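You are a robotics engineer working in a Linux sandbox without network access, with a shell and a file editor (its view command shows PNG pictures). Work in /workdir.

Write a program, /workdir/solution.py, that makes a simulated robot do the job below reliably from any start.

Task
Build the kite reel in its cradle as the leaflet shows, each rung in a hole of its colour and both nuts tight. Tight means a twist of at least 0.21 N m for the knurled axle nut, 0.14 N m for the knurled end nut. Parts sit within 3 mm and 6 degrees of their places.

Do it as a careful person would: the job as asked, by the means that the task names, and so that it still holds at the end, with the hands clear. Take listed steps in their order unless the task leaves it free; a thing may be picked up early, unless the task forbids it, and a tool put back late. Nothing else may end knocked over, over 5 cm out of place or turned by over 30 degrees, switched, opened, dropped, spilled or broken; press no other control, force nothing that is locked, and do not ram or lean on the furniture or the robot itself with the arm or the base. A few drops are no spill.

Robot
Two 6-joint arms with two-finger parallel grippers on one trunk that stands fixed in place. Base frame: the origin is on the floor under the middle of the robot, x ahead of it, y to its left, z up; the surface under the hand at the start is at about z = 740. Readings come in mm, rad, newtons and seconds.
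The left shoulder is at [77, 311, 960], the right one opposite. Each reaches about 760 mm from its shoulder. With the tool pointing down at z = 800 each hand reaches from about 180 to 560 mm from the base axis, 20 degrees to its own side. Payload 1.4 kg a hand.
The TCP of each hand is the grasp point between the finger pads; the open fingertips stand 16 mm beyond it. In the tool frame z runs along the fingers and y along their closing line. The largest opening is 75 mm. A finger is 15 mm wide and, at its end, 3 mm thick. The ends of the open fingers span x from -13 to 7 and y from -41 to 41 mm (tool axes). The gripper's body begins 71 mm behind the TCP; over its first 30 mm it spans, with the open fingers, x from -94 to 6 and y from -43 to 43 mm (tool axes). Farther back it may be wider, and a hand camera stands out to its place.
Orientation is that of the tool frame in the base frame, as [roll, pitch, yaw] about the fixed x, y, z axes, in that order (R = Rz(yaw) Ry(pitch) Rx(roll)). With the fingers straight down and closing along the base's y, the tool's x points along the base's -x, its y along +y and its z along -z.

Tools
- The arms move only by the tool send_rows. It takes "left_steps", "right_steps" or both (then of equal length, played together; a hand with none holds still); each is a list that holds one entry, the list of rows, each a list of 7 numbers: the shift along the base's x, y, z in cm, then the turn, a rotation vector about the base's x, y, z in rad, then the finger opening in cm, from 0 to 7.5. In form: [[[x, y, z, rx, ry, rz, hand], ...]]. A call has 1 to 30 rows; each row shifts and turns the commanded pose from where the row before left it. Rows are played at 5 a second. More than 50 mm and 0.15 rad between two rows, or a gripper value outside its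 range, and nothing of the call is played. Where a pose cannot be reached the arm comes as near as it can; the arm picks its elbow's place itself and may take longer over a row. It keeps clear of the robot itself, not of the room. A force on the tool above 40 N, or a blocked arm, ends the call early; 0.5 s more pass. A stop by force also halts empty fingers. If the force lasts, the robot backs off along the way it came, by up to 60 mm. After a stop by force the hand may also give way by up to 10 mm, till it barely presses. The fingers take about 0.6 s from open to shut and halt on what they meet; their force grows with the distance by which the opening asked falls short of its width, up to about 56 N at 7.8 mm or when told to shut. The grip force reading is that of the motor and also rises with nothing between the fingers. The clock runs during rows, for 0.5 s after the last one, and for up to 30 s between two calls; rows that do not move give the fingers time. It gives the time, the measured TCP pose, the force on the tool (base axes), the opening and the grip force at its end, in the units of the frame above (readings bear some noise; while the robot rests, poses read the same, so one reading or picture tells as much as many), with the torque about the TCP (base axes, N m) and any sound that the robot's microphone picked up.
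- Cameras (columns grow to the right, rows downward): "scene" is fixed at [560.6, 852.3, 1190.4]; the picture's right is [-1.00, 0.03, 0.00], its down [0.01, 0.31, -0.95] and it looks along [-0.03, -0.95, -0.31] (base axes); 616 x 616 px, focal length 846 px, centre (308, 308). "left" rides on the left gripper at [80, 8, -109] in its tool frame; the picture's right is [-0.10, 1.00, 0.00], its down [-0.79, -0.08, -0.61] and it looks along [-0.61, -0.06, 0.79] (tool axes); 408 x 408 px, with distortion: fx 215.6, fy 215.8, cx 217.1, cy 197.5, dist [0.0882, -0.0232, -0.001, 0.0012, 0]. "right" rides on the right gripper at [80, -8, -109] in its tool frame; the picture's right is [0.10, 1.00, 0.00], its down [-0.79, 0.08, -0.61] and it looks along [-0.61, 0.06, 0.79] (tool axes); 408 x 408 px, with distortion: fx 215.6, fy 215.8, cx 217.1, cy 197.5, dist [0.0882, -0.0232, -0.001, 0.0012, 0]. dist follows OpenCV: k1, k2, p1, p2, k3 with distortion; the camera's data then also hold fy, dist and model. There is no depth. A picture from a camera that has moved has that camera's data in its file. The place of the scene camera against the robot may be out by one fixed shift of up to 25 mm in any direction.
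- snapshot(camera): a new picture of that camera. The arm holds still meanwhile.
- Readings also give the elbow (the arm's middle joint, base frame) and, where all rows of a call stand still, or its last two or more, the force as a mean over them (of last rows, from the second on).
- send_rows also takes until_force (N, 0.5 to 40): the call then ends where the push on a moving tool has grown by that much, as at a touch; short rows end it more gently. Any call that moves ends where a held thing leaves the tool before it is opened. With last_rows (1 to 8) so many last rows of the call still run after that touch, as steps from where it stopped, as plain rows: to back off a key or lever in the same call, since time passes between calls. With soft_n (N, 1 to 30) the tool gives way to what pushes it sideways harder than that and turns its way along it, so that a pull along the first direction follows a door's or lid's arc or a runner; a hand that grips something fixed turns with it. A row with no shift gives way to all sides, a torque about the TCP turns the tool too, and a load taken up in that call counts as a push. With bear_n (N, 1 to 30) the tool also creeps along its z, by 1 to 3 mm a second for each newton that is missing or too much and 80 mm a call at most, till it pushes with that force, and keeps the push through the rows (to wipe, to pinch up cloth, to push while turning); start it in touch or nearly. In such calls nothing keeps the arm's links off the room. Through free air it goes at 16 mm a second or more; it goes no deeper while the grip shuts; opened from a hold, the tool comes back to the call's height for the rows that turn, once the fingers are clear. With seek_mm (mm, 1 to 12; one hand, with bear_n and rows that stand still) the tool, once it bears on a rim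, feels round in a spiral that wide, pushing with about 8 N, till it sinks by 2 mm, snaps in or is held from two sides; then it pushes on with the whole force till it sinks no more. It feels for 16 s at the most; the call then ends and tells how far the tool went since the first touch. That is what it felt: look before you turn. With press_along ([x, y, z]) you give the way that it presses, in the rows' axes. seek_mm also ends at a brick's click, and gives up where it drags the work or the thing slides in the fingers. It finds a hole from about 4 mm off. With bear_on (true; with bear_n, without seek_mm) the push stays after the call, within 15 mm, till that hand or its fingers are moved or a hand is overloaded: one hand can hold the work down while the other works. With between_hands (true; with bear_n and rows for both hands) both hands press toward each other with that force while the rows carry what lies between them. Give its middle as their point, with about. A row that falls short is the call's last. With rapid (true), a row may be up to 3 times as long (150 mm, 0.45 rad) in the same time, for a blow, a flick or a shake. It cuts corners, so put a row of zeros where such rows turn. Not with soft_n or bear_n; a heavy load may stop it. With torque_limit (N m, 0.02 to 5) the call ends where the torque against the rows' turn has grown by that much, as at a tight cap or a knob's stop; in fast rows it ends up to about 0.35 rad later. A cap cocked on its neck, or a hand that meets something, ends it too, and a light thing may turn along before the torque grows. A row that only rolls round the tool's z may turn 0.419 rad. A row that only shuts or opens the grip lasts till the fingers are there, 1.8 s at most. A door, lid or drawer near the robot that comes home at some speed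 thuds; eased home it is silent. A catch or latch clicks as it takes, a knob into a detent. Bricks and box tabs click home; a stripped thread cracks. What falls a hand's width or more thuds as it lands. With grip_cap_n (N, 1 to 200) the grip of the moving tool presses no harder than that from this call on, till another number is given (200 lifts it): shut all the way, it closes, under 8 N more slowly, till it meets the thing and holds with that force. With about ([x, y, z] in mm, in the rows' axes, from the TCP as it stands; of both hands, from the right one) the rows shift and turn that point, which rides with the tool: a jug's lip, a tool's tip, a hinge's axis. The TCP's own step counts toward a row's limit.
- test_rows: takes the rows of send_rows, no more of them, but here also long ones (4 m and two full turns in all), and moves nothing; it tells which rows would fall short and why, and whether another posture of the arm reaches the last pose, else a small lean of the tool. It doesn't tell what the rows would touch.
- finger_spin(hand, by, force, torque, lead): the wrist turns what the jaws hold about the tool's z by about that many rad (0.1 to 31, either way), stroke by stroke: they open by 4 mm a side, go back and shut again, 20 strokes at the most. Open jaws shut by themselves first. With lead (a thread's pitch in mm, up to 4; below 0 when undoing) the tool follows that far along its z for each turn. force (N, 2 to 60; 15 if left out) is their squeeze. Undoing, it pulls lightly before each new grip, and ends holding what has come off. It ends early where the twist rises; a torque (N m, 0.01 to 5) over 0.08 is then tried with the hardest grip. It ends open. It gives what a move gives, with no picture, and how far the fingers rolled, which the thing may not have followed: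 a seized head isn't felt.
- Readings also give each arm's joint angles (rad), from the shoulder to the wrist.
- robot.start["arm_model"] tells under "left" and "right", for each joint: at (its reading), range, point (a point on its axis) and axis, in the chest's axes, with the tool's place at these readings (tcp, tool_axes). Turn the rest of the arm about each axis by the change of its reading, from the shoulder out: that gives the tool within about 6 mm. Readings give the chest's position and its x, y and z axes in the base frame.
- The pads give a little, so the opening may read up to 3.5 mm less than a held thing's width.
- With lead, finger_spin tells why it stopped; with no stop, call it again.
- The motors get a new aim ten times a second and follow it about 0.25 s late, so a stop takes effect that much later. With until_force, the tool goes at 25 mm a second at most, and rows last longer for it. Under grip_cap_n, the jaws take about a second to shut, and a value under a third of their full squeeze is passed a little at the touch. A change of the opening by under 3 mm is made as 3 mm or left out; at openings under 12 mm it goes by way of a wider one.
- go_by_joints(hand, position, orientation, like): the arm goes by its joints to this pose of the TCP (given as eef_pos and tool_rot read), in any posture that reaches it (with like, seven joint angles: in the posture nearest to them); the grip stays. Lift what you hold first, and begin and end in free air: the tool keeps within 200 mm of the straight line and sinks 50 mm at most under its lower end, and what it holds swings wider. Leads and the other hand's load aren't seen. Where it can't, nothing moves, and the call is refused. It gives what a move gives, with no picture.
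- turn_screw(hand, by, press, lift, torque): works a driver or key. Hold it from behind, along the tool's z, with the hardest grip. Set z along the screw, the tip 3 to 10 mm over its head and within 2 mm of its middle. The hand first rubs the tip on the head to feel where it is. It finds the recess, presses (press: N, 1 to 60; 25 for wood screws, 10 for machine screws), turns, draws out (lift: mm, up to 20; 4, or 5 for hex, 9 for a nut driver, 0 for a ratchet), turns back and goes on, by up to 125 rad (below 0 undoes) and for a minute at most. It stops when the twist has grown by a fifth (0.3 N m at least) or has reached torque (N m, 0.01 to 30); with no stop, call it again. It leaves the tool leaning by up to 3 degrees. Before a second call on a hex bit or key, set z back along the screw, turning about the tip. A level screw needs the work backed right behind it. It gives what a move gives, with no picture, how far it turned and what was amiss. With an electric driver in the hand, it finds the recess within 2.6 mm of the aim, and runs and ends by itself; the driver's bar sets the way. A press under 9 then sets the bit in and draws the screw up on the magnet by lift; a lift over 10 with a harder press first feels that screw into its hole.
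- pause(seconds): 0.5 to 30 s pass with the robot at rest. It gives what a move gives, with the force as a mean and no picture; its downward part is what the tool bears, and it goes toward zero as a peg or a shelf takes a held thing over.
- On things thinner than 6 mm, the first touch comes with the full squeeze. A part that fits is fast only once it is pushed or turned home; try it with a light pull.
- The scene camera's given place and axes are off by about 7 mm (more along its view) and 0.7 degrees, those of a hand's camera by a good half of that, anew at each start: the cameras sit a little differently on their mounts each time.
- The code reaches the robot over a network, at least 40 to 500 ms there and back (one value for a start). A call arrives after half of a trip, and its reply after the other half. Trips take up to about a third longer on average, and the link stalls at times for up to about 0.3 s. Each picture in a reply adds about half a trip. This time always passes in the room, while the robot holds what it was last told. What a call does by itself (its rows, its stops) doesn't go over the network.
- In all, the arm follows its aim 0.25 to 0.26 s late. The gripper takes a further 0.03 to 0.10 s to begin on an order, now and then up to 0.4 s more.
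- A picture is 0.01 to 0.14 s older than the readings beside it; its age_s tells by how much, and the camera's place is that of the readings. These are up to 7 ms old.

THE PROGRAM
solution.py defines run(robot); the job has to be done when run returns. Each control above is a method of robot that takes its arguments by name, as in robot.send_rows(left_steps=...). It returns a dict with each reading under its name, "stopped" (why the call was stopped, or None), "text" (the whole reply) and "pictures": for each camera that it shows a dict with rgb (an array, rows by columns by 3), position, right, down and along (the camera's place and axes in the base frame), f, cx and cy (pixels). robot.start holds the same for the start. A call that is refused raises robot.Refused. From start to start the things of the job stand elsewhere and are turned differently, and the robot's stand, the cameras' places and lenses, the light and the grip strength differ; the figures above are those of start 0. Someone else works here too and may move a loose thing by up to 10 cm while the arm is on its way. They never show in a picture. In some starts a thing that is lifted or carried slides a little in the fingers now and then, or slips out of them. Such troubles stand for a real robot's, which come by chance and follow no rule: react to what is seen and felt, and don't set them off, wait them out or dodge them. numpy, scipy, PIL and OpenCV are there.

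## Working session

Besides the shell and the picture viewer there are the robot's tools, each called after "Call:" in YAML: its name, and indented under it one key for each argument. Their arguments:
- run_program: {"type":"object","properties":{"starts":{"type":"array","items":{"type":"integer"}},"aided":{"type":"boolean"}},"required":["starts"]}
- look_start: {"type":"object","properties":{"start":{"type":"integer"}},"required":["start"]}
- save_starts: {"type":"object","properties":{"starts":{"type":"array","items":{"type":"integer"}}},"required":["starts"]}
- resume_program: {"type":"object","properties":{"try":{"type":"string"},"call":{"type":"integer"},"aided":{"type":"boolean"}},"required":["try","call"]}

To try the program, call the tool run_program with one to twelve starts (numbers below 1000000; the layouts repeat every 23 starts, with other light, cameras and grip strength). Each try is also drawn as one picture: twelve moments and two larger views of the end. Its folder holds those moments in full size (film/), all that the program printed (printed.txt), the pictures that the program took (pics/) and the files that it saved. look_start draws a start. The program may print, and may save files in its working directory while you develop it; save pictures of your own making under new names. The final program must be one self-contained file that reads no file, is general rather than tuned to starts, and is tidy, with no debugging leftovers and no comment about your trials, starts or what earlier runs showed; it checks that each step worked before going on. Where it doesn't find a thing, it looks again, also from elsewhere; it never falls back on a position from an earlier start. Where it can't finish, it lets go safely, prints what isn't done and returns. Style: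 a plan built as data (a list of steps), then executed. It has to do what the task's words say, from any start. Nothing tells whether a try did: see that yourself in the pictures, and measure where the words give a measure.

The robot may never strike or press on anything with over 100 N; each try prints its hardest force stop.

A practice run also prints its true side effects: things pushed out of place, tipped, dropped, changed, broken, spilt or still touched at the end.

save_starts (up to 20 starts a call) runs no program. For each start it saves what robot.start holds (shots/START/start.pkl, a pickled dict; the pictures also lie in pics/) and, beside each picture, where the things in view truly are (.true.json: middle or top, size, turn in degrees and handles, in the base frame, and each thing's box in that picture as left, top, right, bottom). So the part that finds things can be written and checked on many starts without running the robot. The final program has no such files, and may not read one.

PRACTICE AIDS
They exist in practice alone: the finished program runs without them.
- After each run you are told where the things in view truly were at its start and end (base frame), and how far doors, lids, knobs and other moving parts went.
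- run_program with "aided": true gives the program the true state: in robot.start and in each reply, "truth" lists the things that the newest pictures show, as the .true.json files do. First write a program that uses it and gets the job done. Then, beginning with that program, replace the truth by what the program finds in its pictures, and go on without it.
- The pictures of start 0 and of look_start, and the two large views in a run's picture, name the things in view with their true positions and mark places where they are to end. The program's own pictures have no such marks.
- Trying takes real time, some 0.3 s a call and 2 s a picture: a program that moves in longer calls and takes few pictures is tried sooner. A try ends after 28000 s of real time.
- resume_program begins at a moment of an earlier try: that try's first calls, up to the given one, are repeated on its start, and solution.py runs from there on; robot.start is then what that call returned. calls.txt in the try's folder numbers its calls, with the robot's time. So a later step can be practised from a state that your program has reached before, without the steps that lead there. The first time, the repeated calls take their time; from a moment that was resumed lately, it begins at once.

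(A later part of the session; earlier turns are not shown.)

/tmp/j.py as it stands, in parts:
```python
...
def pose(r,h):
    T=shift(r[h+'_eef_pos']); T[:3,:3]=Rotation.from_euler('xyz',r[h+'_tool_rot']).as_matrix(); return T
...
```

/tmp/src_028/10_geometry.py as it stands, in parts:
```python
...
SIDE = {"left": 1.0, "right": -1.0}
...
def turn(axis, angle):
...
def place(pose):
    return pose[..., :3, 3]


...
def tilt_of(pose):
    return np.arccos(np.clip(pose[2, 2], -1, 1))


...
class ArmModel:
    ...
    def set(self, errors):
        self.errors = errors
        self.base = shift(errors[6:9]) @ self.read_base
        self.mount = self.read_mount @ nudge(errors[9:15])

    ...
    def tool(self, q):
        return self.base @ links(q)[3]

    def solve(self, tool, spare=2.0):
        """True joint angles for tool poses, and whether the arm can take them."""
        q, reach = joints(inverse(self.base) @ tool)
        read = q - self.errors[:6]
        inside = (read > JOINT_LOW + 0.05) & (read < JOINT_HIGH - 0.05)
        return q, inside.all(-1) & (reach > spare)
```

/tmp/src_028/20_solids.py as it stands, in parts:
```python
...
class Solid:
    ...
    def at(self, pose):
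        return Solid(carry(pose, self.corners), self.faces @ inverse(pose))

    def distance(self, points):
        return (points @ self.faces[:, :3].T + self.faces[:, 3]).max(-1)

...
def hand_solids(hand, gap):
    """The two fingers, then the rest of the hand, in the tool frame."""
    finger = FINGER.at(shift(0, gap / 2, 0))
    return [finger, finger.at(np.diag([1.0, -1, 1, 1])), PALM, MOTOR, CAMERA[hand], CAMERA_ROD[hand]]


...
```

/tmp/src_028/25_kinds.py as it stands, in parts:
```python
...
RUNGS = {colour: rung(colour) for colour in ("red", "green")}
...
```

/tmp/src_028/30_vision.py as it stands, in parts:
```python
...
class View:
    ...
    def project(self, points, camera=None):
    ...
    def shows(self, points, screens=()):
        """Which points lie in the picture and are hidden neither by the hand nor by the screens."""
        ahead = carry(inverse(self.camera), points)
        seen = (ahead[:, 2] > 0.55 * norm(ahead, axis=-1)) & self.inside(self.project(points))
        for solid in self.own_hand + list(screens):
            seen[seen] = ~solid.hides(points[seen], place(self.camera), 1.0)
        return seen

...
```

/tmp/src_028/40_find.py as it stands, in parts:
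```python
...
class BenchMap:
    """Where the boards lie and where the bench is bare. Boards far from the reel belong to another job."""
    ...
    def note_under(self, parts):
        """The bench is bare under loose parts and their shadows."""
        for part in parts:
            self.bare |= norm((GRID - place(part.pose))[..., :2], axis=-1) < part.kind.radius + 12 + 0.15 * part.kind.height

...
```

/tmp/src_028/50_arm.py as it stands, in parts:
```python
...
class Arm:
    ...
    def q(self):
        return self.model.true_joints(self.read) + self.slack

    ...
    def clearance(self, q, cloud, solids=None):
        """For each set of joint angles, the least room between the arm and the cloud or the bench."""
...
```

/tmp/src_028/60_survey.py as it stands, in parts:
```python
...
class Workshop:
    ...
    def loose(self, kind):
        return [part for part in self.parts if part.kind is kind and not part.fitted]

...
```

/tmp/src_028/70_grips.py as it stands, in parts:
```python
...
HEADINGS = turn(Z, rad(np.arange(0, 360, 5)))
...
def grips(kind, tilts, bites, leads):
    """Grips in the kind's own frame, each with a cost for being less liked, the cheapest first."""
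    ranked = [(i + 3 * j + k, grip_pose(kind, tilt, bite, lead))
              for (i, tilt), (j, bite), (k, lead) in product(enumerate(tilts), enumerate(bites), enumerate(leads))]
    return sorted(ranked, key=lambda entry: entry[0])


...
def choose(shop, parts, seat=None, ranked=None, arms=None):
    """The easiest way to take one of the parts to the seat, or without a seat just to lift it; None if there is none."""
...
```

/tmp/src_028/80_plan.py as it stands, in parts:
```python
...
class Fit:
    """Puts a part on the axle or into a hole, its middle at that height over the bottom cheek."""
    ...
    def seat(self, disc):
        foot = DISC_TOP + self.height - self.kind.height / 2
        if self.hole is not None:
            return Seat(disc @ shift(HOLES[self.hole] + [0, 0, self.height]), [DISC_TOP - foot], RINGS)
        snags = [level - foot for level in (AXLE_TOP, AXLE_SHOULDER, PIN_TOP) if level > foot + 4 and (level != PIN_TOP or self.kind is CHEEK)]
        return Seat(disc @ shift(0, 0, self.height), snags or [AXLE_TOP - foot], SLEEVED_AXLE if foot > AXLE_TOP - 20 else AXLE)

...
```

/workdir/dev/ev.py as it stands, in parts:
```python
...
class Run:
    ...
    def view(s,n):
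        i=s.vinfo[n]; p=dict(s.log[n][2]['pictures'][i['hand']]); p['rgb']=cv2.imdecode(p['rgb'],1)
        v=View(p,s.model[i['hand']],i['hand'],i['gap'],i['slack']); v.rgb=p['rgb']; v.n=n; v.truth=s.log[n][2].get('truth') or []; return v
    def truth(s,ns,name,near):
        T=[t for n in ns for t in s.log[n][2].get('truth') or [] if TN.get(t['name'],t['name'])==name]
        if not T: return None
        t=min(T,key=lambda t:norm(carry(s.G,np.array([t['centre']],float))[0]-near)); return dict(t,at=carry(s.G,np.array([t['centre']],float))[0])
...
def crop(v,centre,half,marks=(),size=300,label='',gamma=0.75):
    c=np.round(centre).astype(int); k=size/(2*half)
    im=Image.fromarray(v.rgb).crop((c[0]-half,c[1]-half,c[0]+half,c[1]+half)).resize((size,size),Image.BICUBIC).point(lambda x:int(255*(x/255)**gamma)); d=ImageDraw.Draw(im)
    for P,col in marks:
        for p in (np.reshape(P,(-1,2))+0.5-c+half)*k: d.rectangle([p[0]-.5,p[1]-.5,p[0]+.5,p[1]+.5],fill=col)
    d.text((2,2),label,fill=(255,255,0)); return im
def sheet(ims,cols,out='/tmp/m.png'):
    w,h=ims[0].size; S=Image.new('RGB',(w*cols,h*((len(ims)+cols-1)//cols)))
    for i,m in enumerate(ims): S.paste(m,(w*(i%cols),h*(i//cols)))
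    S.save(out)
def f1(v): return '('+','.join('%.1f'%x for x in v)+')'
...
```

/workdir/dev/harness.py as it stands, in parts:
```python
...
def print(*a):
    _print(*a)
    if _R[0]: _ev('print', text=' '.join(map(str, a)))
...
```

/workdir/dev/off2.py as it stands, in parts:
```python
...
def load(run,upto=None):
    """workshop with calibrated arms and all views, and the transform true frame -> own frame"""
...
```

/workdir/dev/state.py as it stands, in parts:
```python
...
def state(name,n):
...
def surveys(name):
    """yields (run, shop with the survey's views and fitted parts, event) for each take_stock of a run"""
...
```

```bash
cd /workdir; python dev/ev.py 028_start92 10 10; python dev/ev.py 028_start92 15 15; echo;  python dev/ev.py 028_start93 11 11; python dev/ev.py 028_start93 15 15; echo; python dev/ev.py 028_start94 -1 -1; python dev/ev.py 028_start94 15 16; echo; python dev/ev.py 028_start98 12 12
```

```text
10@412 steel washer: R0.26(0.7,2.4,0.3) R0.39(2.7,3.0,0.8) R0.38(2.9,2.6,1.0) |r gap26.5| L0.36/0.70 m2.4 t3/1 e(0.6,-1.7,0.6) L0.51/0.67 m2.9 t2/1 e(-0.4,-1.9,-4.8) L0.38/0.71 m4.4 t5/1 e(-1.0,-2.5,6.3) L0.40/0.70 m2.6 t4/1 e(0.0,-2.1,-9.0) L0.36/0.71 m2.4 t4/1 e(1.3,-1.3,0.6) L0.59/0.69 m2.4 t18/1 e(0.8,-1.4,0.5) L0.40/0.71 m2.4 t11/1 e(0.2,-1.8,1.1) L0.45/0.69 m2.5 t26/1 e(1.0,-1.3,2.1) L0.25/0.71 m4.0 t30/1 e(-1.6,-2.5,2.3) L0.46/0.69 m2.8 t16/1 e(0.4,-1.8,-2.6) L0.46/0.71 m1.6 t12/1 e(0.9,-1.8,-2.8) L0.46/0.69 m1.3 t23/1 e(3.6,-0.3,-3.9) L0.35/0.71 m1.0 t22/1 e(1.2,-1.4,-4.4) !!insert@428:Trouble('the steel washer has swung in the fingers') L0.45/0.74 m0.6 t1/19 e(1.5,-1.0,1.2) L0.32/0.73 m0.8 t4/19 e(2.2,-0.0,-5.5) L0.40/0.71 m4.9 t3/19 e(-0.5,-4.6,5.5) L0.39/0.74 m0.5 t4/19 e(1.9,0.2,-8.4) L0.44/0.74 m0.6 t2/19 e(1.9,-0.3,1.6) L0.44/0.72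 m0.6 t11/19 e(1.5,-0.8,3.0) L0.67/0.75 m0.9 t11/19 e(1.6,-1.3,-1.1) L0.28/0.74 m5.8 t32/19 e(-0.5,-4.7,-0.5) L0.41/0.75 m0.7 t25/19 e(1.2,-1.7,0.4) L0.42/0.73 m6.6 t13/19 e(-0.0,-4.8,-6.4) L0.63/0.73 m1.0 t16/19 e(2.0,-0.3,-4.9) L0.26/0.74 m4.5 t30/19 e(0.4,-3.5,-3.6) L0.39/0.76 m2.4 t31/19 e(2.3,0.3,-3.0) L0.72/0.70 m0.2 t1/10 e(0.4,0.0,-2.1) v0.4 W0.4 HOME S0.59(0.7,-1.0,-1.2) dz-1.2 t2
15@611 nylon washer: TEXT@613[] !!take@613:Stopped('the left arm was held back by its reach or by the other arm') STOCK@643[] TEXT@645[] !!take@645:Stopped('the left arm was held back by its reach or by the other arm') STOCK@674[] TEXT@676[] !!take@676:Stopped('the left arm was held back by its reach or by the other arm') STOCK@705[] R0.55(-0.2,-5.0,2.7) R0.62(0.5,-2.9,2.6) R0.73(-1.9,-1.0,3.4) |l gap21.2| L0.83/0.73 m3.5 t1/1 e(0.1,1.1,-0.0) L0.82/0.73 m1.1 t1/1 e(1.6,1.8,-0.0) v-0.7 W-0.7 HOME S0.61(1.2,0.3,-1.2) dz-1.2 t1

11@430 axle nut: R0.70(-0.9,-0.7,-1.6) R0.62(-2.2,-0.7,-3.6) |r gap29.2| TEXT@439[stopped in row 13 (right hand): the held thing left the tool; the commanded pose is now the measured one] !!insert@440:Lost('the axle nut slipped out of the fingers') !!put@440:Lost('the axle nut slipped out of the fingers') S0.18(-80.5,150.5,136.9) dz0.9 t1 NOTSIT STOCK@474[] R0.54(0.7,2.7,-1.0) R0.53(2.4,2.2,-3.1) |r gap28.8| L0.51/0.63 m3.9 t3/1 e(0.5,-0.8,-1.0) L0.46/0.64 m3.7 t2/1 e(0.7,-0.6,-1.0) L0.60/0.61 m4.4 t4/1 e(1.4,-0.1,-0.3) L0.24/0.64 m5.0 t4/1 e(-0.8,-1.0,-11.0) L0.42/0.65 m0.6 t3/1 e(4.9,1.3,-1.5) L0.35/0.63 m5.0 t14/1 e(1.6,-0.4,-2.0) L0.32/0.61 m3.0 t12/1 e(-0.2,-0.8,-3.3) L0.34/0.64 m9.3 t24/1 e(-0.7,-1.4,1.5) L0.33/0.63 m1.4 t27/1 e(2.9,0.4,2.4) L0.33/0.63 m5.3 t13/1 e(0.9,-0.4,-2.3) L0.33/0.62 m3.0 t13/1 e(-0.1,-0.6,-3.5) L0.31/0.62 m7.1 t28/1 e(0.2,-0.6,-5.0)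 L0.25/0.63 m0.6 t24/1 e(1.6,-0.6,-5.1) L0.43/0.65 m1.3 t1/2 e(0.0,-1.2,-1.9) L0.43/0.68 m1.5 t1/2 e(0.2,-1.0,-1.9) L0.47/0.65 m1.2 t1/2 e(0.1,-1.4,-1.9) L0.24/0.66 m2.4 t2/2 e(-1.2,-1.0,-12.6) L0.45/0.64 m1.1 t1/2 e(0.6,-0.9,-1.9) L0.34/0.64 m2.7 t15/2 e(0.6,-1.0,-2.9) L0.32/0.66 m0.7 t13/2 e(-0.2,-0.9,-4.1) L0.31/0.67 m4.9 t25/2 e(-0.2,-1.3,1.4) L0.35/0.68 m2.9 t29/2 e(1.2,-0.7,3.1) L0.39/0.68 m2.4 t10/2 e(0.5,-0.8,-2.0) L0.31/0.66 m0.6 t14/2 e(0.0,-1.1,-4.3) L0.32/0.66 m4.0 t26/2 e(0.2,-0.7,-4.9) L0.21/0.66 m1.5 t29/2 e(-0.5,-1.7,-7.1) v3.0 v-0.5 W-0.5 HOME S0.61(-0.1,-0.3,0.5) dz0.5 t2
15@641 nylon washer: R0.62(-2.6,-0.1,0.3) R0.74(-4.0,-0.0,-0.3) |r gap21.2| L0.61/0.63 m3.9 t4/8 e(-1.6,-0.9,-0.9) L0.39/0.63 m3.8 t4/8 e(-1.8,-0.7,-5.1) L0.56/0.63 m1.8 t1/8 e(-4.5,-2.4,6.7) L0.17/0.55 m3.8 t5/8 e(-2.4,-0.9,-9.4) L0.61/0.63 m4.1 t4/8 e(-1.3,-0.8,-1.0) L0.47/0.63 m3.3 t13/8 e(-1.7,-1.2,-0.4) L0.20/0.63 m2.3 t12/8 e(-6.1,-3.2,1.8) L0.36/0.63 m3.2 t26/8 e(-1.4,-1.0,0.6) L0.31/0.63 m2.3 t30/8 e(-4.2,-2.3,1.2) L0.35/0.63 m3.8 t11/8 e(-1.7,-0.3,-4.1) L0.47/0.62 m5.0 t9/8 e(-1.0,-0.3,-2.7) L0.33/0.62 m2.9 t26/8 e(-5.8,-3.1,-3.3) L0.24/0.64 m1.9 t28/8 e(-4.7,-2.5,-3.5) L0.74/0.61 m0.6 t4/6 e(-2.2,0.4,-0.6) v12.0 v13.5 v11.9 W11.9 nothome L0.72/0.64 m2.3 t2/2 e(-2.3,-1.2,-1.0) v7.2 v0.4 W0.4 HOME S0.60(1.0,-0.9,-1.4) dz-1.4 t1

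 STOCK@76[]
-1@76 gather the far parts: R0.40(-3.6,-2.0,-0.7) DRAG@81 R0.75(0.5,-0.4,1.5) DRAG@94 R0.77(0.2,0.4,1.5) DRAG@107 R0.81(-0.3,-0.5,-0.1) R0.59(-1.0,-0.8,-0.7) R0.57(-0.8,-0.8,-1.4) |l gap50.8| v0.4 SET_DOWN@133 TEXT@136[] !!find_again@136:Stopped('the right arm was held back by its reach or by the other arm' !!bring_near@136:Stopped('the right arm was held back by its reach or by the other arm' STOCK@165[] R0.77(-2.6,-0.5,-1.2) R0.76(0.3,-2.2,-2.0) R0.83(0.4,-1.8,-1.7) |r gap26.3| v1.0 SET_DOWN@180
15@715 nylon washer: R0.61(-2.8,0.4,0.1) R0.72(-3.6,-0.0,-0.2) |r gap21.2| L0.78/0.65 m2.6 t1/1 e(-1.3,-1.4,-0.2) v11.6 v10.2 v10.0 W10.0 nothome L0.64/0.67 m0.1 t2/13 e(-2.0,-1.7,0.4) L0.25/0.64 m3.4 t3/13 e(-4.8,-2.5,-5.4) L0.60/0.66 m1.5 t2/13 e(-3.3,-1.9,6.4) L0.19/0.65 m6.7 t6/13 e(-8.2,-3.6,-8.7) L0.60/0.67 m0.5 t2/13 e(-1.4,-1.6,0.3) L0.76/0.66 m0.2 t14/13 e(-1.5,-1.4,-0.0) L0.28/0.65 m0.3 t11/13 e(-2.1,-1.4,0.4) L0.41/0.66 m1.2 t24/13 e(-2.4,-1.7,-0.7) L0.21/0.65 m2.7 t26/13 e(-5.1,-2.5,2.0) L0.45/0.65 m0.9 t8/13 e(-2.2,-1.3,-4.4) L0.30/0.67 m0.5 t10/13 e(-2.6,-1.7,-5.4) L0.24/0.66 m3.5 t25/13 e(-4.2,-2.1,-4.6) L0.23/0.67 m1.2 t28/13 e(-1.8,-1.5,-5.8) !!insert@740:Trouble('the nylon washer has swung in the fingers') L0.85/0.75 m2.3 t0/1 e(-1.2,-2.4,-0.5) v11.2 v10.7 v10.6 W10.6 nothome L0.79/0.75 m1.1 t5/5 e(-1.6,-1.4,-0.7) L0.79/0.75 m0.6 t2/1 e(-0.8,-3.0,-1.2) v11.0 v10.0 v-0.2 W-0.2 HOME S0.69(0.2,-0.3,-0.6) dz-0.6 t0
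16@778 end nut: R0.61(-1.7,1.8,0.3) R0.60(-1.5,-0.3,0.1) |r gap27.0| L0.57/0.51 m0.8 t2/0 e(-1.4,-1.4,-0.8) v1.8 v1.0 W1.0 L0.60/0.52 m1.6 t2/1 e(-1.0,-0.6,-1.8) nothome L0.61/0.55 m1.7 t2/1 e(-2.4,-0.7,-0.9) v2.8 v2.3 v-0.6 W-0.6 L0.56/0.52 m0.6 t1/0 e(-0.2,-1.6,-1.4) HOME S0.63(-0.1,-0.9,-1.3) dz-1.3 t1

12@483 tighten the axle nut: R0.42(1.8,-0.1,-2.0) R0.55(1.7,-0.4,-0.2) TEXT@520[stopped in row 17 (right hand): the held thing left the tool; the commanded pose is now the measured one] !!tighten@522:Stopped('the right arm was stopped in row 17 (right hand): the held th STOCK@550[] R0.36(1.2,-0.7,-2.5) R0.57(2.3,-0.5,-0.5) TEXT@577[stopped in row 7 (right hand): the torque grew by the amount asked; the commanded pose is now the measured one] TEXT@579[stopped in row 6 (right hand): the torque grew by the amount asked; the commanded pose is now the measured one] TEXT@581[stopped in row 4 (right hand): the torque grew by the amount asked; the commanded pose is now the measured one] S0.47(1.5,0.8,-1.8) dz-1.8 t2
```

```bash
cd /workdir; cat > /tmp/a1.py <<'E'
import sys; exec(open('/workdir/dev/state.py').read())
for name,ns in (('028_start92',(613,645,676)),('028_start94',(136,)),('028_start103',(471,)),('028_start112',(653,))):
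    r=Run(name)
    for n in ns:
        print('==',name,n); print(r.log[n][2].get('text','')[:900])
        for h in SIDE:
            T=r.tool(n,h); print('   ',h,place(T),'q',np.round(r.log[n][2][h+'_joint angles'],2).tolist(), 'before',place(r.tool(n-1,h)))
        rows=[v for k,v in r.log[n][1].items() if 'steps' in k][0][0]; print('    rows',len(rows),'sum',np.sum(rows,0)[:3]*10)
r=Run('028_start106')
for e in r.ev:
    if e['what']=='stock': print(e['n'],[(n,place(p),round(np.degrees(tilt_of(p))),p[:3,2].round(2).tolist()) for n,p,f in e['parts'] if 'rung' in n and not f])
print([t for n in range(300,407) for t in r.log[n][2].get('truth') or [] if t['name']=='green rung' and t['centre'][2]<775][-1])
print([t for n in range(300,407) for t in r.log[n][2].get('truth') or [] if 'stand' in t['name']][-1])
ims=[]
for n in r.vinfo:
    if 303<n<356:
        v=r.view(n); p=np.array([487,201,764.])
        if v.shows(p[None])[0] and norm(place(v.camera)-p)<340: ims.append(crop(v,v.project(p),70,size=330,label=str(n)))
sheet(ims[:6],3)
E
python /tmp/a1.py
```

```text
== 028_start92 613
clock: 1324.6
left_eef_pos: [279.9, -180.9, 827.3]
left_tool_rot: [3.102, 0.902, 2.339]
left_force: [0.0, 0.8, 1.4]
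left_moment: [0.02, 0.02, -0.05]
left_finger_gap: 39.1
left_finger_force: 0.1
left_joint angles: [1.234, 0.656, 0.0, 1.815, -0.175, 1.943, 0.281]
left_elbow: [120.0, 129.0, 1168.9]
left hand out of reach, approached as far as the arm can: row 30 (row 30: the arm would meet the robot's body; short by 16.0 mm and 0.017 rad)
right_eef_pos: [285.6, -404.0, 1033.7]
right_tool_rot: [3.096, 0.366, 2.619]
right_force: [0.6, 0.0, 0.1]
right_moment: [0.05, -0.03, -0.01]
right_finger_gap: 38.0
right_finger_force: 0.0
right_joint angles: [-0.457, -0.243, 0.0, 1.824, 1.19, 1.55, 0.061]
right_elbow: [21.0, -281.0, 1216.0]
left joints allow a turn about the tool's z of: [1.222, 0.0]
chest position: [0.1, 0.1, 959.9]
chest axes: [[1.0, 0.0, 0.0], [0.0, 1.0, 0.0], [0.0, 0.0, 1.0]]
    left [ 261.4 -183.5  823.5] q [1.23, 0.66, 0.0, 1.82, -0.18, 1.94, 0.28] before [ 251.7  397.8 1028.4]
    right [ 264.4 -401.1 1027.1] q [-0.46, -0.24, 0.0, 1.82, 1.19, 1.55, 0.06] before [ 264.4 -401.1 1027.1]
    rows 30 sum [  -0.4 -593.4 -205. ]
== 028_start92 645
clock: 1385.2
left_eef_pos: [279.8, -183.7, 827.0]
left_tool_rot: [3.11, 0.906, 2.342]
left_force: [0.2, 0.7, 1.2]
left_moment: [0.0, 0.04, -0.01]
left_finger_gap: 39.1
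left_finger_force: 0.0
left_joint angles: [1.236, 0.663, 0.0, 1.808, -0.18, 1.939, 0.283]
left_elbow: [120.1, 128.1, 1168.1]
left hand out of reach, approached as far as the arm can: row 29 (row 29: the arm would meet the robot's body; short by 13.0 mm and 0.017 rad)
right_eef_pos: [288.6, -403.5, 1033.7]
right_tool_rot: [3.094, 0.37, 2.616]
right_force: [1.0, 0.0, -0.4]
right_moment: [-0.04, 0.02, 0.04]
right_finger_gap: 0.0
right_finger_force: 0.0
right_joint angles: [-0.45, -0.234, 0.0, 1.819, 1.185, 1.55, 0.07]
right_elbow: [23.1, -282.1, 1217.1]
left joints allow a turn about the tool's z of: [1.222, 0.0]
chest position: [0.1, 0.1, 959.9]
chest axes: [[1.0, 0.0, 0.0], [0.0, 1.0, 0.0], [0.0, 0.0, 1.0]]
    left [ 261.3 -186.3  823.1] q [1.24, 0.66, 0.0, 1.81, -0.18, 1.94, 0.28] before [ 251.2  396.8 1027.9]
    right [ 267.3 -400.8 1027. ] q [-0.45, -0.23, 0.0, 1.82, 1.18, 1.55, 0.07] before [ 267.4 -400.7 1027. ]
    rows 30 sum [  -3.3 -594.9 -205.9]
== 028_start92 676
clock: 1443.5
left_eef_pos: [265.7, -191.7, 846.3]
left_tool_rot: [3.115, 0.918, 2.229]
left_force: [0.2, 2.4, 1.4]
left_moment: [0.0, -0.05, 0.01]
left_finger_gap: 39.1
left_finger_force: 0.1
left_joint angles: [1.246, 0.611, 0.0, 1.824, -0.176, 1.859, 0.209]
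left_elbow: [114.9, 137.8, 1176.0]
left hand out of reach, approached as far as the arm can: row 30 (row 30: the arm would meet the robot's body; short by 11.0 mm and 0.0 rad)
right_eef_pos: [287.8, -401.6, 1037.1]
right_tool_rot: [3.091, 0.369, 2.616]
right_force: [1.0, -0.3, 0.1]
right_moment: [0.01, 0.02, -0.01]
right_finger_gap: 0.0
right_finger_force: 0.1
right_joint angles: [-0.447, -0.236, 0.0, 1.806, 1.201, 1.548, 0.072]
right_elbow: [21.9, -282.1, 1217.1]
left joints allow a turn about the tool's z of: [1.222, 0.0]
chest position: [0.1, 0.1, 959.9]
chest axes: [[1.0, 0.0, 0.0], [0.0, 1.0, 0.0], [0.0, 0.0, 1.0]]
    left [ 247.1 -194.2  842.4] q [1.25, 0.61, 0.0, 1.82, -0.18, 1.86, 0.21] before [ 251.8  398.1 1031.6]
    right [ 266.5 -399.  1030.4] q [-0.45, -0.24, 0.0, 1.81, 1.2, 1.55, 0.07] before [ 266.5 -399.  1030.3]
    rows 30 sum [  -1.1 -594.9 -197.1]
== 028_start94 136
clock: 366.0
left_eef_pos: [438.7, -46.5, 793.8]
left_tool_rot: [-3.096, 0.897, 3.099]
left_force: [1.2, -0.5, -0.8]
left_moment: [0.01, -0.02, 0.0]
left_finger_gap: 64.1
left_finger_force: 0.0
left_joint angles: [0.881, 0.737, 0.0, 1.806, -0.131, 2.154, 0.59]
left_elbow: [185.8, 148.2, 1156.1]
right_eef_pos: [480.4, -104.5, 899.0]
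right_tool_rot: [3.002, 0.208, 3.096]
right_force: [-4.2, -1.9, -1.3]
right_moment: [-0.01, -0.04, 0.02]
right_finger_gap: 0.0
right_finger_force: 41.3
right_joint angles: [0.382, 0.71, 0.0, 1.176, 1.009, 1.529, 0.419]
right_elbow: [237.9, -227.8, 1160.0]
right hand out of reach, approached as far as the arm can: row 12 (row 12: the arm would meet the other arm; short by 3.0 mm and 0.07 rad)
right joints allow a turn about the tool's z of: [0.0, -1.92]
chest position: [-0.0, -0.1, 960.0]
chest axes: [[1.0, 0.0, 0.0], [0.0, 1.0, 0.0], [0.0, 0.0, 1.0]]
    left [435.2 -49.9 797.5] q [0.88, 0.74, 0.0, 1.81, -0.13, 2.15, 0.59] before [435.2 -49.9 797.4]
    right [ 479.3 -109.6  898.7] q [0.38, 0.71, 0.0, 1.18, 1.01, 1.53, 0.42] before [ 479.8 -144.1  876.3]
    rows 18 sum [-5.1 49.7 19.1]
== 028_start103 471

    left [ 549.6  118.2 1060.3] q [0.27, 0.7, 0.0, 0.58, 1.34, 1.08, -1.17] before [ 298.6  390.4 1021.5]
    right [ 626.6   35.8 1007.9] q [0.54, 0.9, 0.0, 0.73, 0.51, 1.55, 0.06] before [ 626.6   35.9 1007.8]
    rows 24 sum [ 235.3 -280.9   37.4]
== 028_start112 653
clock: 1471.3
left_eef_pos: [727.2, 175.6, 767.5]
left_tool_rot: [-3.046, 0.967, 2.483]
left_force: [1.4, -0.1, 15.5]
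left_moment: [1.67, 1.77, 0.13]
left_finger_gap: 69.7
left_finger_force: 0.0
left_joint angles: [0.073, 1.552, 0.0, 0.33, 0.421, 1.011, -0.379]
left_elbow: [343.2, 279.1, 965.1]
right_eef_pos: [257.0, -401.5, 1025.0]
right_tool_rot: [-3.113, 0.251, 2.733]
right_force: [-0.5, 0.0, -0.5]
right_moment: [-0.01, 0.0, -0.02]
right_finger_gap: 39.8
right_finger_force: 0.1
right_joint angles: [-0.454, -0.239, 0.0, 1.843, 1.286, 1.588, -0.044]
right_elbow: [22.1, -281.1, 1216.0]
left joints allow a turn about the tool's z of: [1.571, 0.0]
chest position: [-0.4, -0.2, 960.1]
chest axes: [[1.0, 0.0, 0.0003], [0.0, 1.0, 0.0002], [-0.0003, -0.0002, 1.0]]
stops so far: 1, the hardest at 42 N
stopped in row 2 (left hand): the force on the tool passed its limit at 42 N (the readings are 
    left [734.2 179.6 770.6] q [0.07, 1.55, 0.0, 0.33, 0.42, 1.01, -0.38] before [728.2 177.4 757.8]
    right [ 267.9 -400.5 1028.7] q [-0.45, -0.24, 0.0, 1.84, 1.29, 1.59, -0.04] before [ 267.6 -400.7 1028.9]
    rows 2 sum [-0.5 -6.1 -3.9]
67 [('red rung', array([528.2, 144. , 781.5]), 0, [0.0, 0.0, 1.0]), ('red rung', array([468.4, 264. , 781.5]), 0, [0.0, 0.0, 1.0]), ('red rung', array([519.7, 227.4, 781.5]), 0, [0.0, 0.0, 1.0]), ('red rung', array([480.8, 138.6, 781.5]), 0, [0.0, 0.0, 1.0]), ('green rung', array([515.9, 268.9, 781.5]), 0, [0.0, 0.0, 1.0]), ('green rung', array([524.1, 186.1, 781.5]), 0, [0.0, 0.0, 1.0]), ('green rung', array([476.1, 180.4, 781.5]), 0, [0.0, 0.0, 1.0]), ('green rung', array([471.8, 222. , 781.5]), 0, [0.0, 0.0, 1.0])]
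329 [('red rung', array([528.3, 143.3, 781.5]), 0, [0.0, 0.0, 1.0]), ('green rung', array([482.6, 201.7, 761.8]), 88, [0.89, -0.46, 0.03])]
355 [('red rung', array([528.2, 142.9, 781.5]), 0, [0.0, 0.0, 1.0]), ('green rung', array([481.6, 200.8, 763.6]), 88, [0.88, -0.47, 0.04])]
381 [('red rung', array([528.1, 143.3, 781.5]), 0, [0.0, 0.0, 1.0]), ('green rung', array([481.3, 201.3, 764. ]), 88, [0.89, -0.46, 0.03])]
407 [('red rung', array([527.9, 142.9, 781.5]), 0, [0.0, 0.0, 1.0]), ('green rung', array([480.6, 200.8, 765. ]), 89, [0.89, -0.46, 0.02])]
{'name': 'green rung', 'centre': [487.0, 201.0, 764.0], 'size': [14.0, 14.0, 67.0], 'yaw': -117.0, 'tilt': 90, 'foot_top_z': [754.0, 774.0]}Traceback (most recent call last):
  File "/tmp/a1.py", line 13, in <module>
    print([t for n in range(300,407) for t in r.log[n][2].get('truth') or [] if 'stand' in t['name']][-1])
          ~~~~~~~~~~~~~~~~~~~~~~~~~~~~~~~~~~~~~~~~~~~~~~~~~~~~~~~~~~~~~~~~~~~~~~~~~~~~~~~~~~~~~~~~~~~^^^^
IndexError: list index out of range
```

View /tmp/m.png

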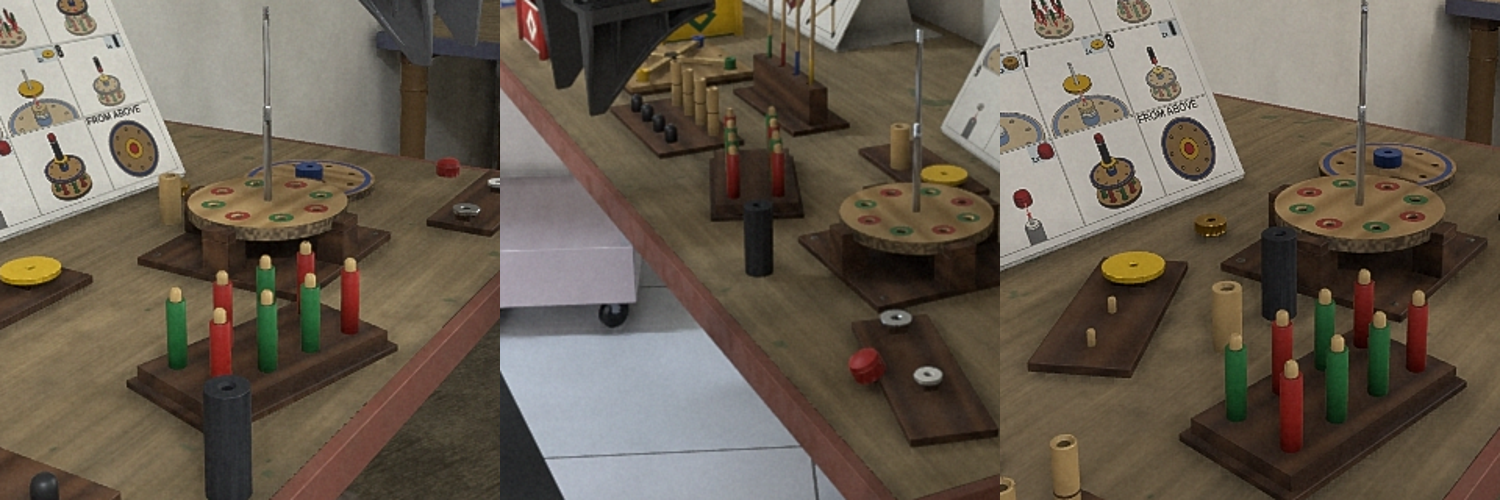

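```bash
cd /workdir; cat > /tmp/a1.py <<'E'
import sys; exec(open('/workdir/dev/state.py').read())
r=Run('028_start106')
ims=[]
for n in r.vinfo:
    if 303<n<356:
        v=r.view(n); p=np.array([483,201,764.])
        if v.shows(p[None])[0] and norm(place(v.camera)-p)<360: ims.append(crop(v,v.project(p),70,size=330,label=str(n)))
sheet(ims[:6],3)
for r,shop,e in surveys('028_start106'):
    if e['n']<300: continue
    shop.bench=BenchMap(shop.views,shop.disc); shop.bench.note_under(p for p in shop.parts if not p.fitted)
    part=shop.loose(RUNGS['green'])[0]; kind=part.kind; seat=Fit(kind,24.3,7).seat(shop.disc)
    print(e['n'],'lift',choose(shop,[part]) is not None,'seat',choose(shop,[part],seat) is not None)
    for arm in shop.arms:
        cloud=shop.cloud(arm,part)
        for rank,grip in grips(kind,kind.tilts,kind.bites,kind.leads)[:12:3]:
            opts=np.vstack([turn(X,f)@HEADINGS@grip for f in (0,np.pi)]); tools=part.pose@opts; q,ok=arm.model.solve(tools)
            c=arm.clearance(q[ok],cloud,hand_solids(arm.hand,24)); k=c.argmax()
            t=tools[ok][k]; d=[s.at(t).distance(cloud) for s in hand_solids(arm.hand,24)]; j=np.argmin([x.min() for x in d])
            print('  ',arm.hand,rank,ok.sum(),c.max().round(1),j,cloud[d[j].argmin()],place(t))
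    break
E
python /tmp/a1.py
```

```text
Traceback (most recent call last):
  File "/tmp/a1.py", line 8, in <module>
    sheet(ims[:6],3)
    ~~~~~^^^^^^^^^^^
  File "<string>", line 55, in sheet
IndexError: list index out of range
```

View /tmp/m.png

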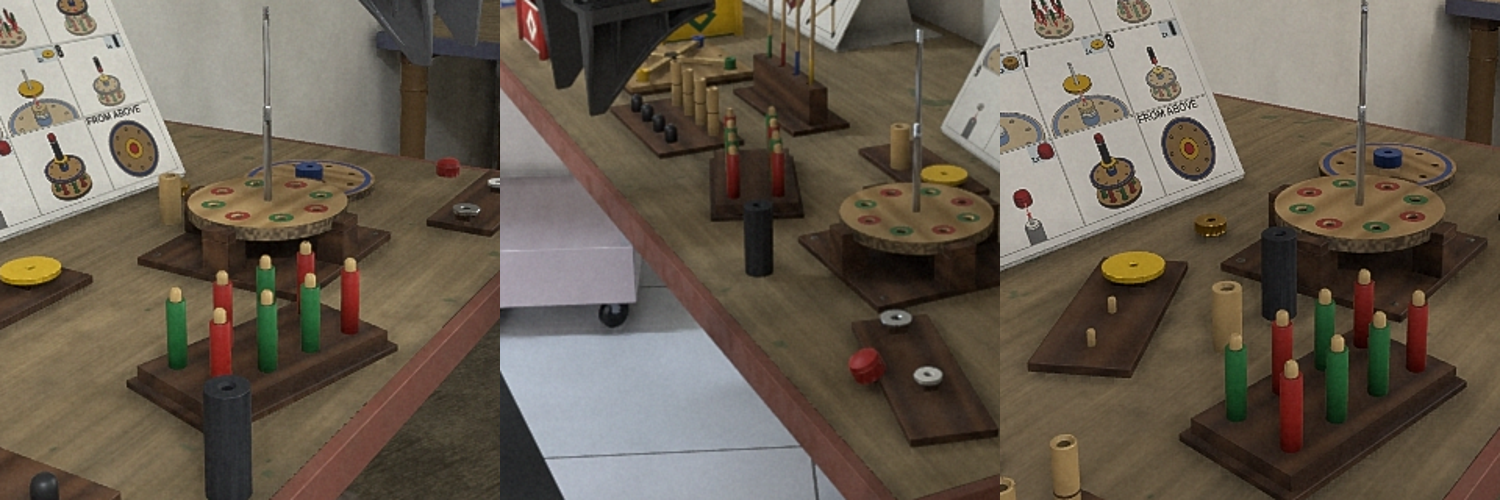

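```bash
cd /workdir; rm /tmp/m.png; sed -i 's/<360/<480/' /tmp/a1.py; python /tmp/a1.py; ls -la /tmp/m.png
```

```text
329 lift False seat False
   right 0 15 -4.4 0 [448.  204.  751.9] [465.5 209.1 762.7]
   right 2 16 -2.1 0 [448.  204.  751.9] [462.8 204.6 770.6]
   right 3 14 -3.5 0 [448.  204.  751.9] [461.8 204.2 770. ]
   right 4 23 -1.4 0 [464.  200.  751.9] [464.1 204.9 771.2]
   left 0 1 -25.3 2 [448. 288. 765.] [467.1 212.  761.4]
-rw-r--r-- 1 agent agent 630602 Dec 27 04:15 /tmp/m.pngTraceback (most recent call last):
  File "/tmp/a1.py", line 18, in <module>
    c=arm.clearance(q[ok],cloud,hand_solids(arm.hand,24)); k=c.argmax()
  File "/workdir/src/50_arm.py", line 105, in clearance
    near = cloud[((cloud > world.min((0, 1)) - ROOMY) & (cloud < world.max((0, 1)) + ROOMY)).all(-1)]
                           ~~~~~~~~~^^^^^^^^
    return umr_minimum(a, axis, None, out, keepdims, initial, where)
ValueError: zero-size array to reduction operation minimum which has no identity
```

View /tmp/m.png

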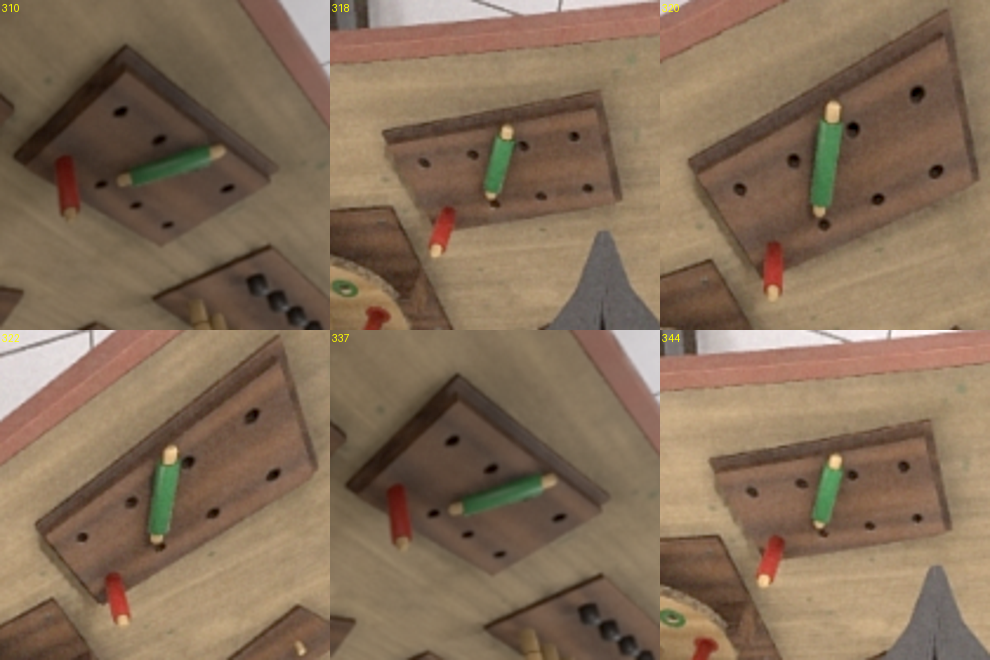

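```bash
cd /workdir; cat > /tmp/g.py <<'E'
__name__='x'; exec(open('/workdir/dev/ev.py').read())
for name in ('028_start94','028_start112','028_start103'):
    r=Run(name); print(name)
    for e in r.ev:
        if e['what']=='drag':
            print(' drag',e['n0'],e['n'],e['name'],e['hand'],e['pull'],place(e['tools'][0]),place(e['tools'][-1]),'|',' '.join(f1(place(r.tool(n,e['hand'])))+'F%.0f'%r.log[n][2][e['hand']+'_force'][2] for n in range(e['n']-2,e['n']) if 'left_eef_pos' in r.log[n][2]))
        if e['what']=='found':
            nm=e['parts'][0][0]; t=r.truth(range(e['n0'],e['n']+1),nm,place(e['was']))
            print('   found',e['n'],nm,[(place(p),round(np.degrees(tilt_of(p)))) for _,p in e['parts']],'true',t and (t['at'],t['tilt']))
# inward swings
S=[]
for d in sorted(glob.glob('/workdir/runs/02[478]*/log.pkl')):
    log=pickle.load(open(d,'rb'))
    for n,(c,k,rep) in log.items():
        for h in SIDE:
            if h+'_steps' in k: q=rep[h+'_joint angles']; S.append((abs(q[0]),q[1],*rep[h+'_elbow'],'body' in rep.get('text',''),d.split('/')[-2][4:],n))
S.sort(reverse=True)
seen=set()
for s in S[:400]:
    if (s[6],round(s[0],1)) not in seen and len(seen)<14: seen.add((s[6],round(s[0],1))); print(s)
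E
python /tmp/g.py
```

```text
028_start94
 drag 76 81 finger guard left [-94.9 -12.8 -15. ] [753.6  64.4 770.9] [663.1  50.1 759.5] | (751.4,63.4,776.4)F0 (667.0,44.9,758.8)F1
   found 88 finger guard [(array([685.6,  42.7, 742.5]), 0)] true (array([686.3,  42.9, 742. ]), 0)
 drag 88 94 finger guard left [-29.6  13.3   0. ] [686.2  36.7 756.3] [658.7  49.2 758.1] | (687.7,36.4,763.4)F0 (668.1,45.5,758.4)F-0
   found 101 finger guard [(array([675.1,  48.1, 742.5]), 0)] true (array([676.3,  48. , 742. ]), 0)
 drag 101 107 finger guard left [-31.1  -4.1   0. ] [677.4  49.5 756.8] [648.4  44.6 758.5] | (678.0,47.5,762.5)F1 (656.9,43.3,759.0)F0
   found 114 finger guard [(array([662.3,  45.8, 742.5]), 0)] true (array([663.3,  47. , 742. ]), 0)
   found 187 rubber sleeve [(array([ 645.3, -230.4,  775. ]), 0)] true (array([ 646.3, -229.9,  775. ]), 0)
028_start112
 drag 70 76 finger guard left [-110.1  -19.5  -15. ] [792.2 174.7 771.9] [686.8 154.3 760.2] | (789.7,174.2,779.1)F0 (688.3,150.9,756.3)F0
   found 83 finger guard [(array([788.9, 180. , 757.5]), 0)] true (array([788.2, 179.5, 757. ]), 0)
 drag 83 90 finger guard left [-96.9 -28.  -15. ] [790.  180.9 770.6] [697.5 152.3 759. ] | (789.8,185.9,777.4)F-1 (702.4,155.2,760.4)F1
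   found 97 finger guard [(array([729.6, 168.2, 750.5]), 0)] true (array([733.2, 166.4, 742. ]), 0)
 drag 682 688 finger guard left [-43.4  -1.1   0. ] [737.  163.8 755.8] [695.6 162.3 757.7] | (736.9,164.6,760.8)F1 (702.6,161.8,758.4)F1
   found 695 finger guard [(array([704.6, 164.4, 742.5]), 0)] true (array([706.2, 164.4, 742. ]), 0)
   found 717 finger guard [(array([683.4, 186.8, 742.5]), 0)] true (array([682.1, 187.3, 742. ]), 0)
028_start103
 drag 77 84 axle nut right [-92.1 -36.5   0. ] [757.2 -61.5 810.1] [688.5 -90.  818.5] | (757.5,-62.9,811.2)F-0 (688.8,-92.1,817.7)F-0
   found 91 axle nut [(array([677.5, -96.9, 747. ]), 0)] true (array([676.4, -96.9, 747. ]), 0)
   found 104 rubber sleeve [(array([480.9,  84.1, 775. ]), 0)] true (array([483.3,  83.2, 775. ]), 0)
(1.246, 0.611, 114.9, 137.8, 1176.0, True, 'start92', 676)
(1.178, 0.702, 133.1, 124.1, 1162.0, False, 'start46', 434)
(1.127, 0.911, 158.0, 92.8, 1122.1, False, 'start92', 52)
(1.105, 0.965, 166.8, 87.9, 1110.0, False, 'start46', 51)
(1.082, 1.012, 173.8, -85.0, 1100.0, False, 'start49', 142)
(1.056, 1.168, 190.2, -70.9, 1063.9, False, 'start78', 101)
(1.047, 0.651, 150.2, -144.0, 1170.0, False, 'start53', 15)
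(1.047, 0.625, 147.1, -149.0, 1174.0, False, 'start99', 17)
(1.044, 1.447, 202.2, -56.1, 992.8, False, 'start39', 534)
(1.044, 0.723, 158.0, -131.9, 1157.8, False, 'start78', 93)
(1.033, 0.642, 151.1, -147.1, 1171.0, False, 'start73', 14)
(1.03, 0.559, 142.0, -163.0, 1183.9, False, 'start46', 596)
(1.019, 0.81, 171.1, 120.1, 1142.0, False, 'start92', 741)
(1.018, 0.927, 180.9, -102.9, 1119.0, False, 'start106', 134)
```

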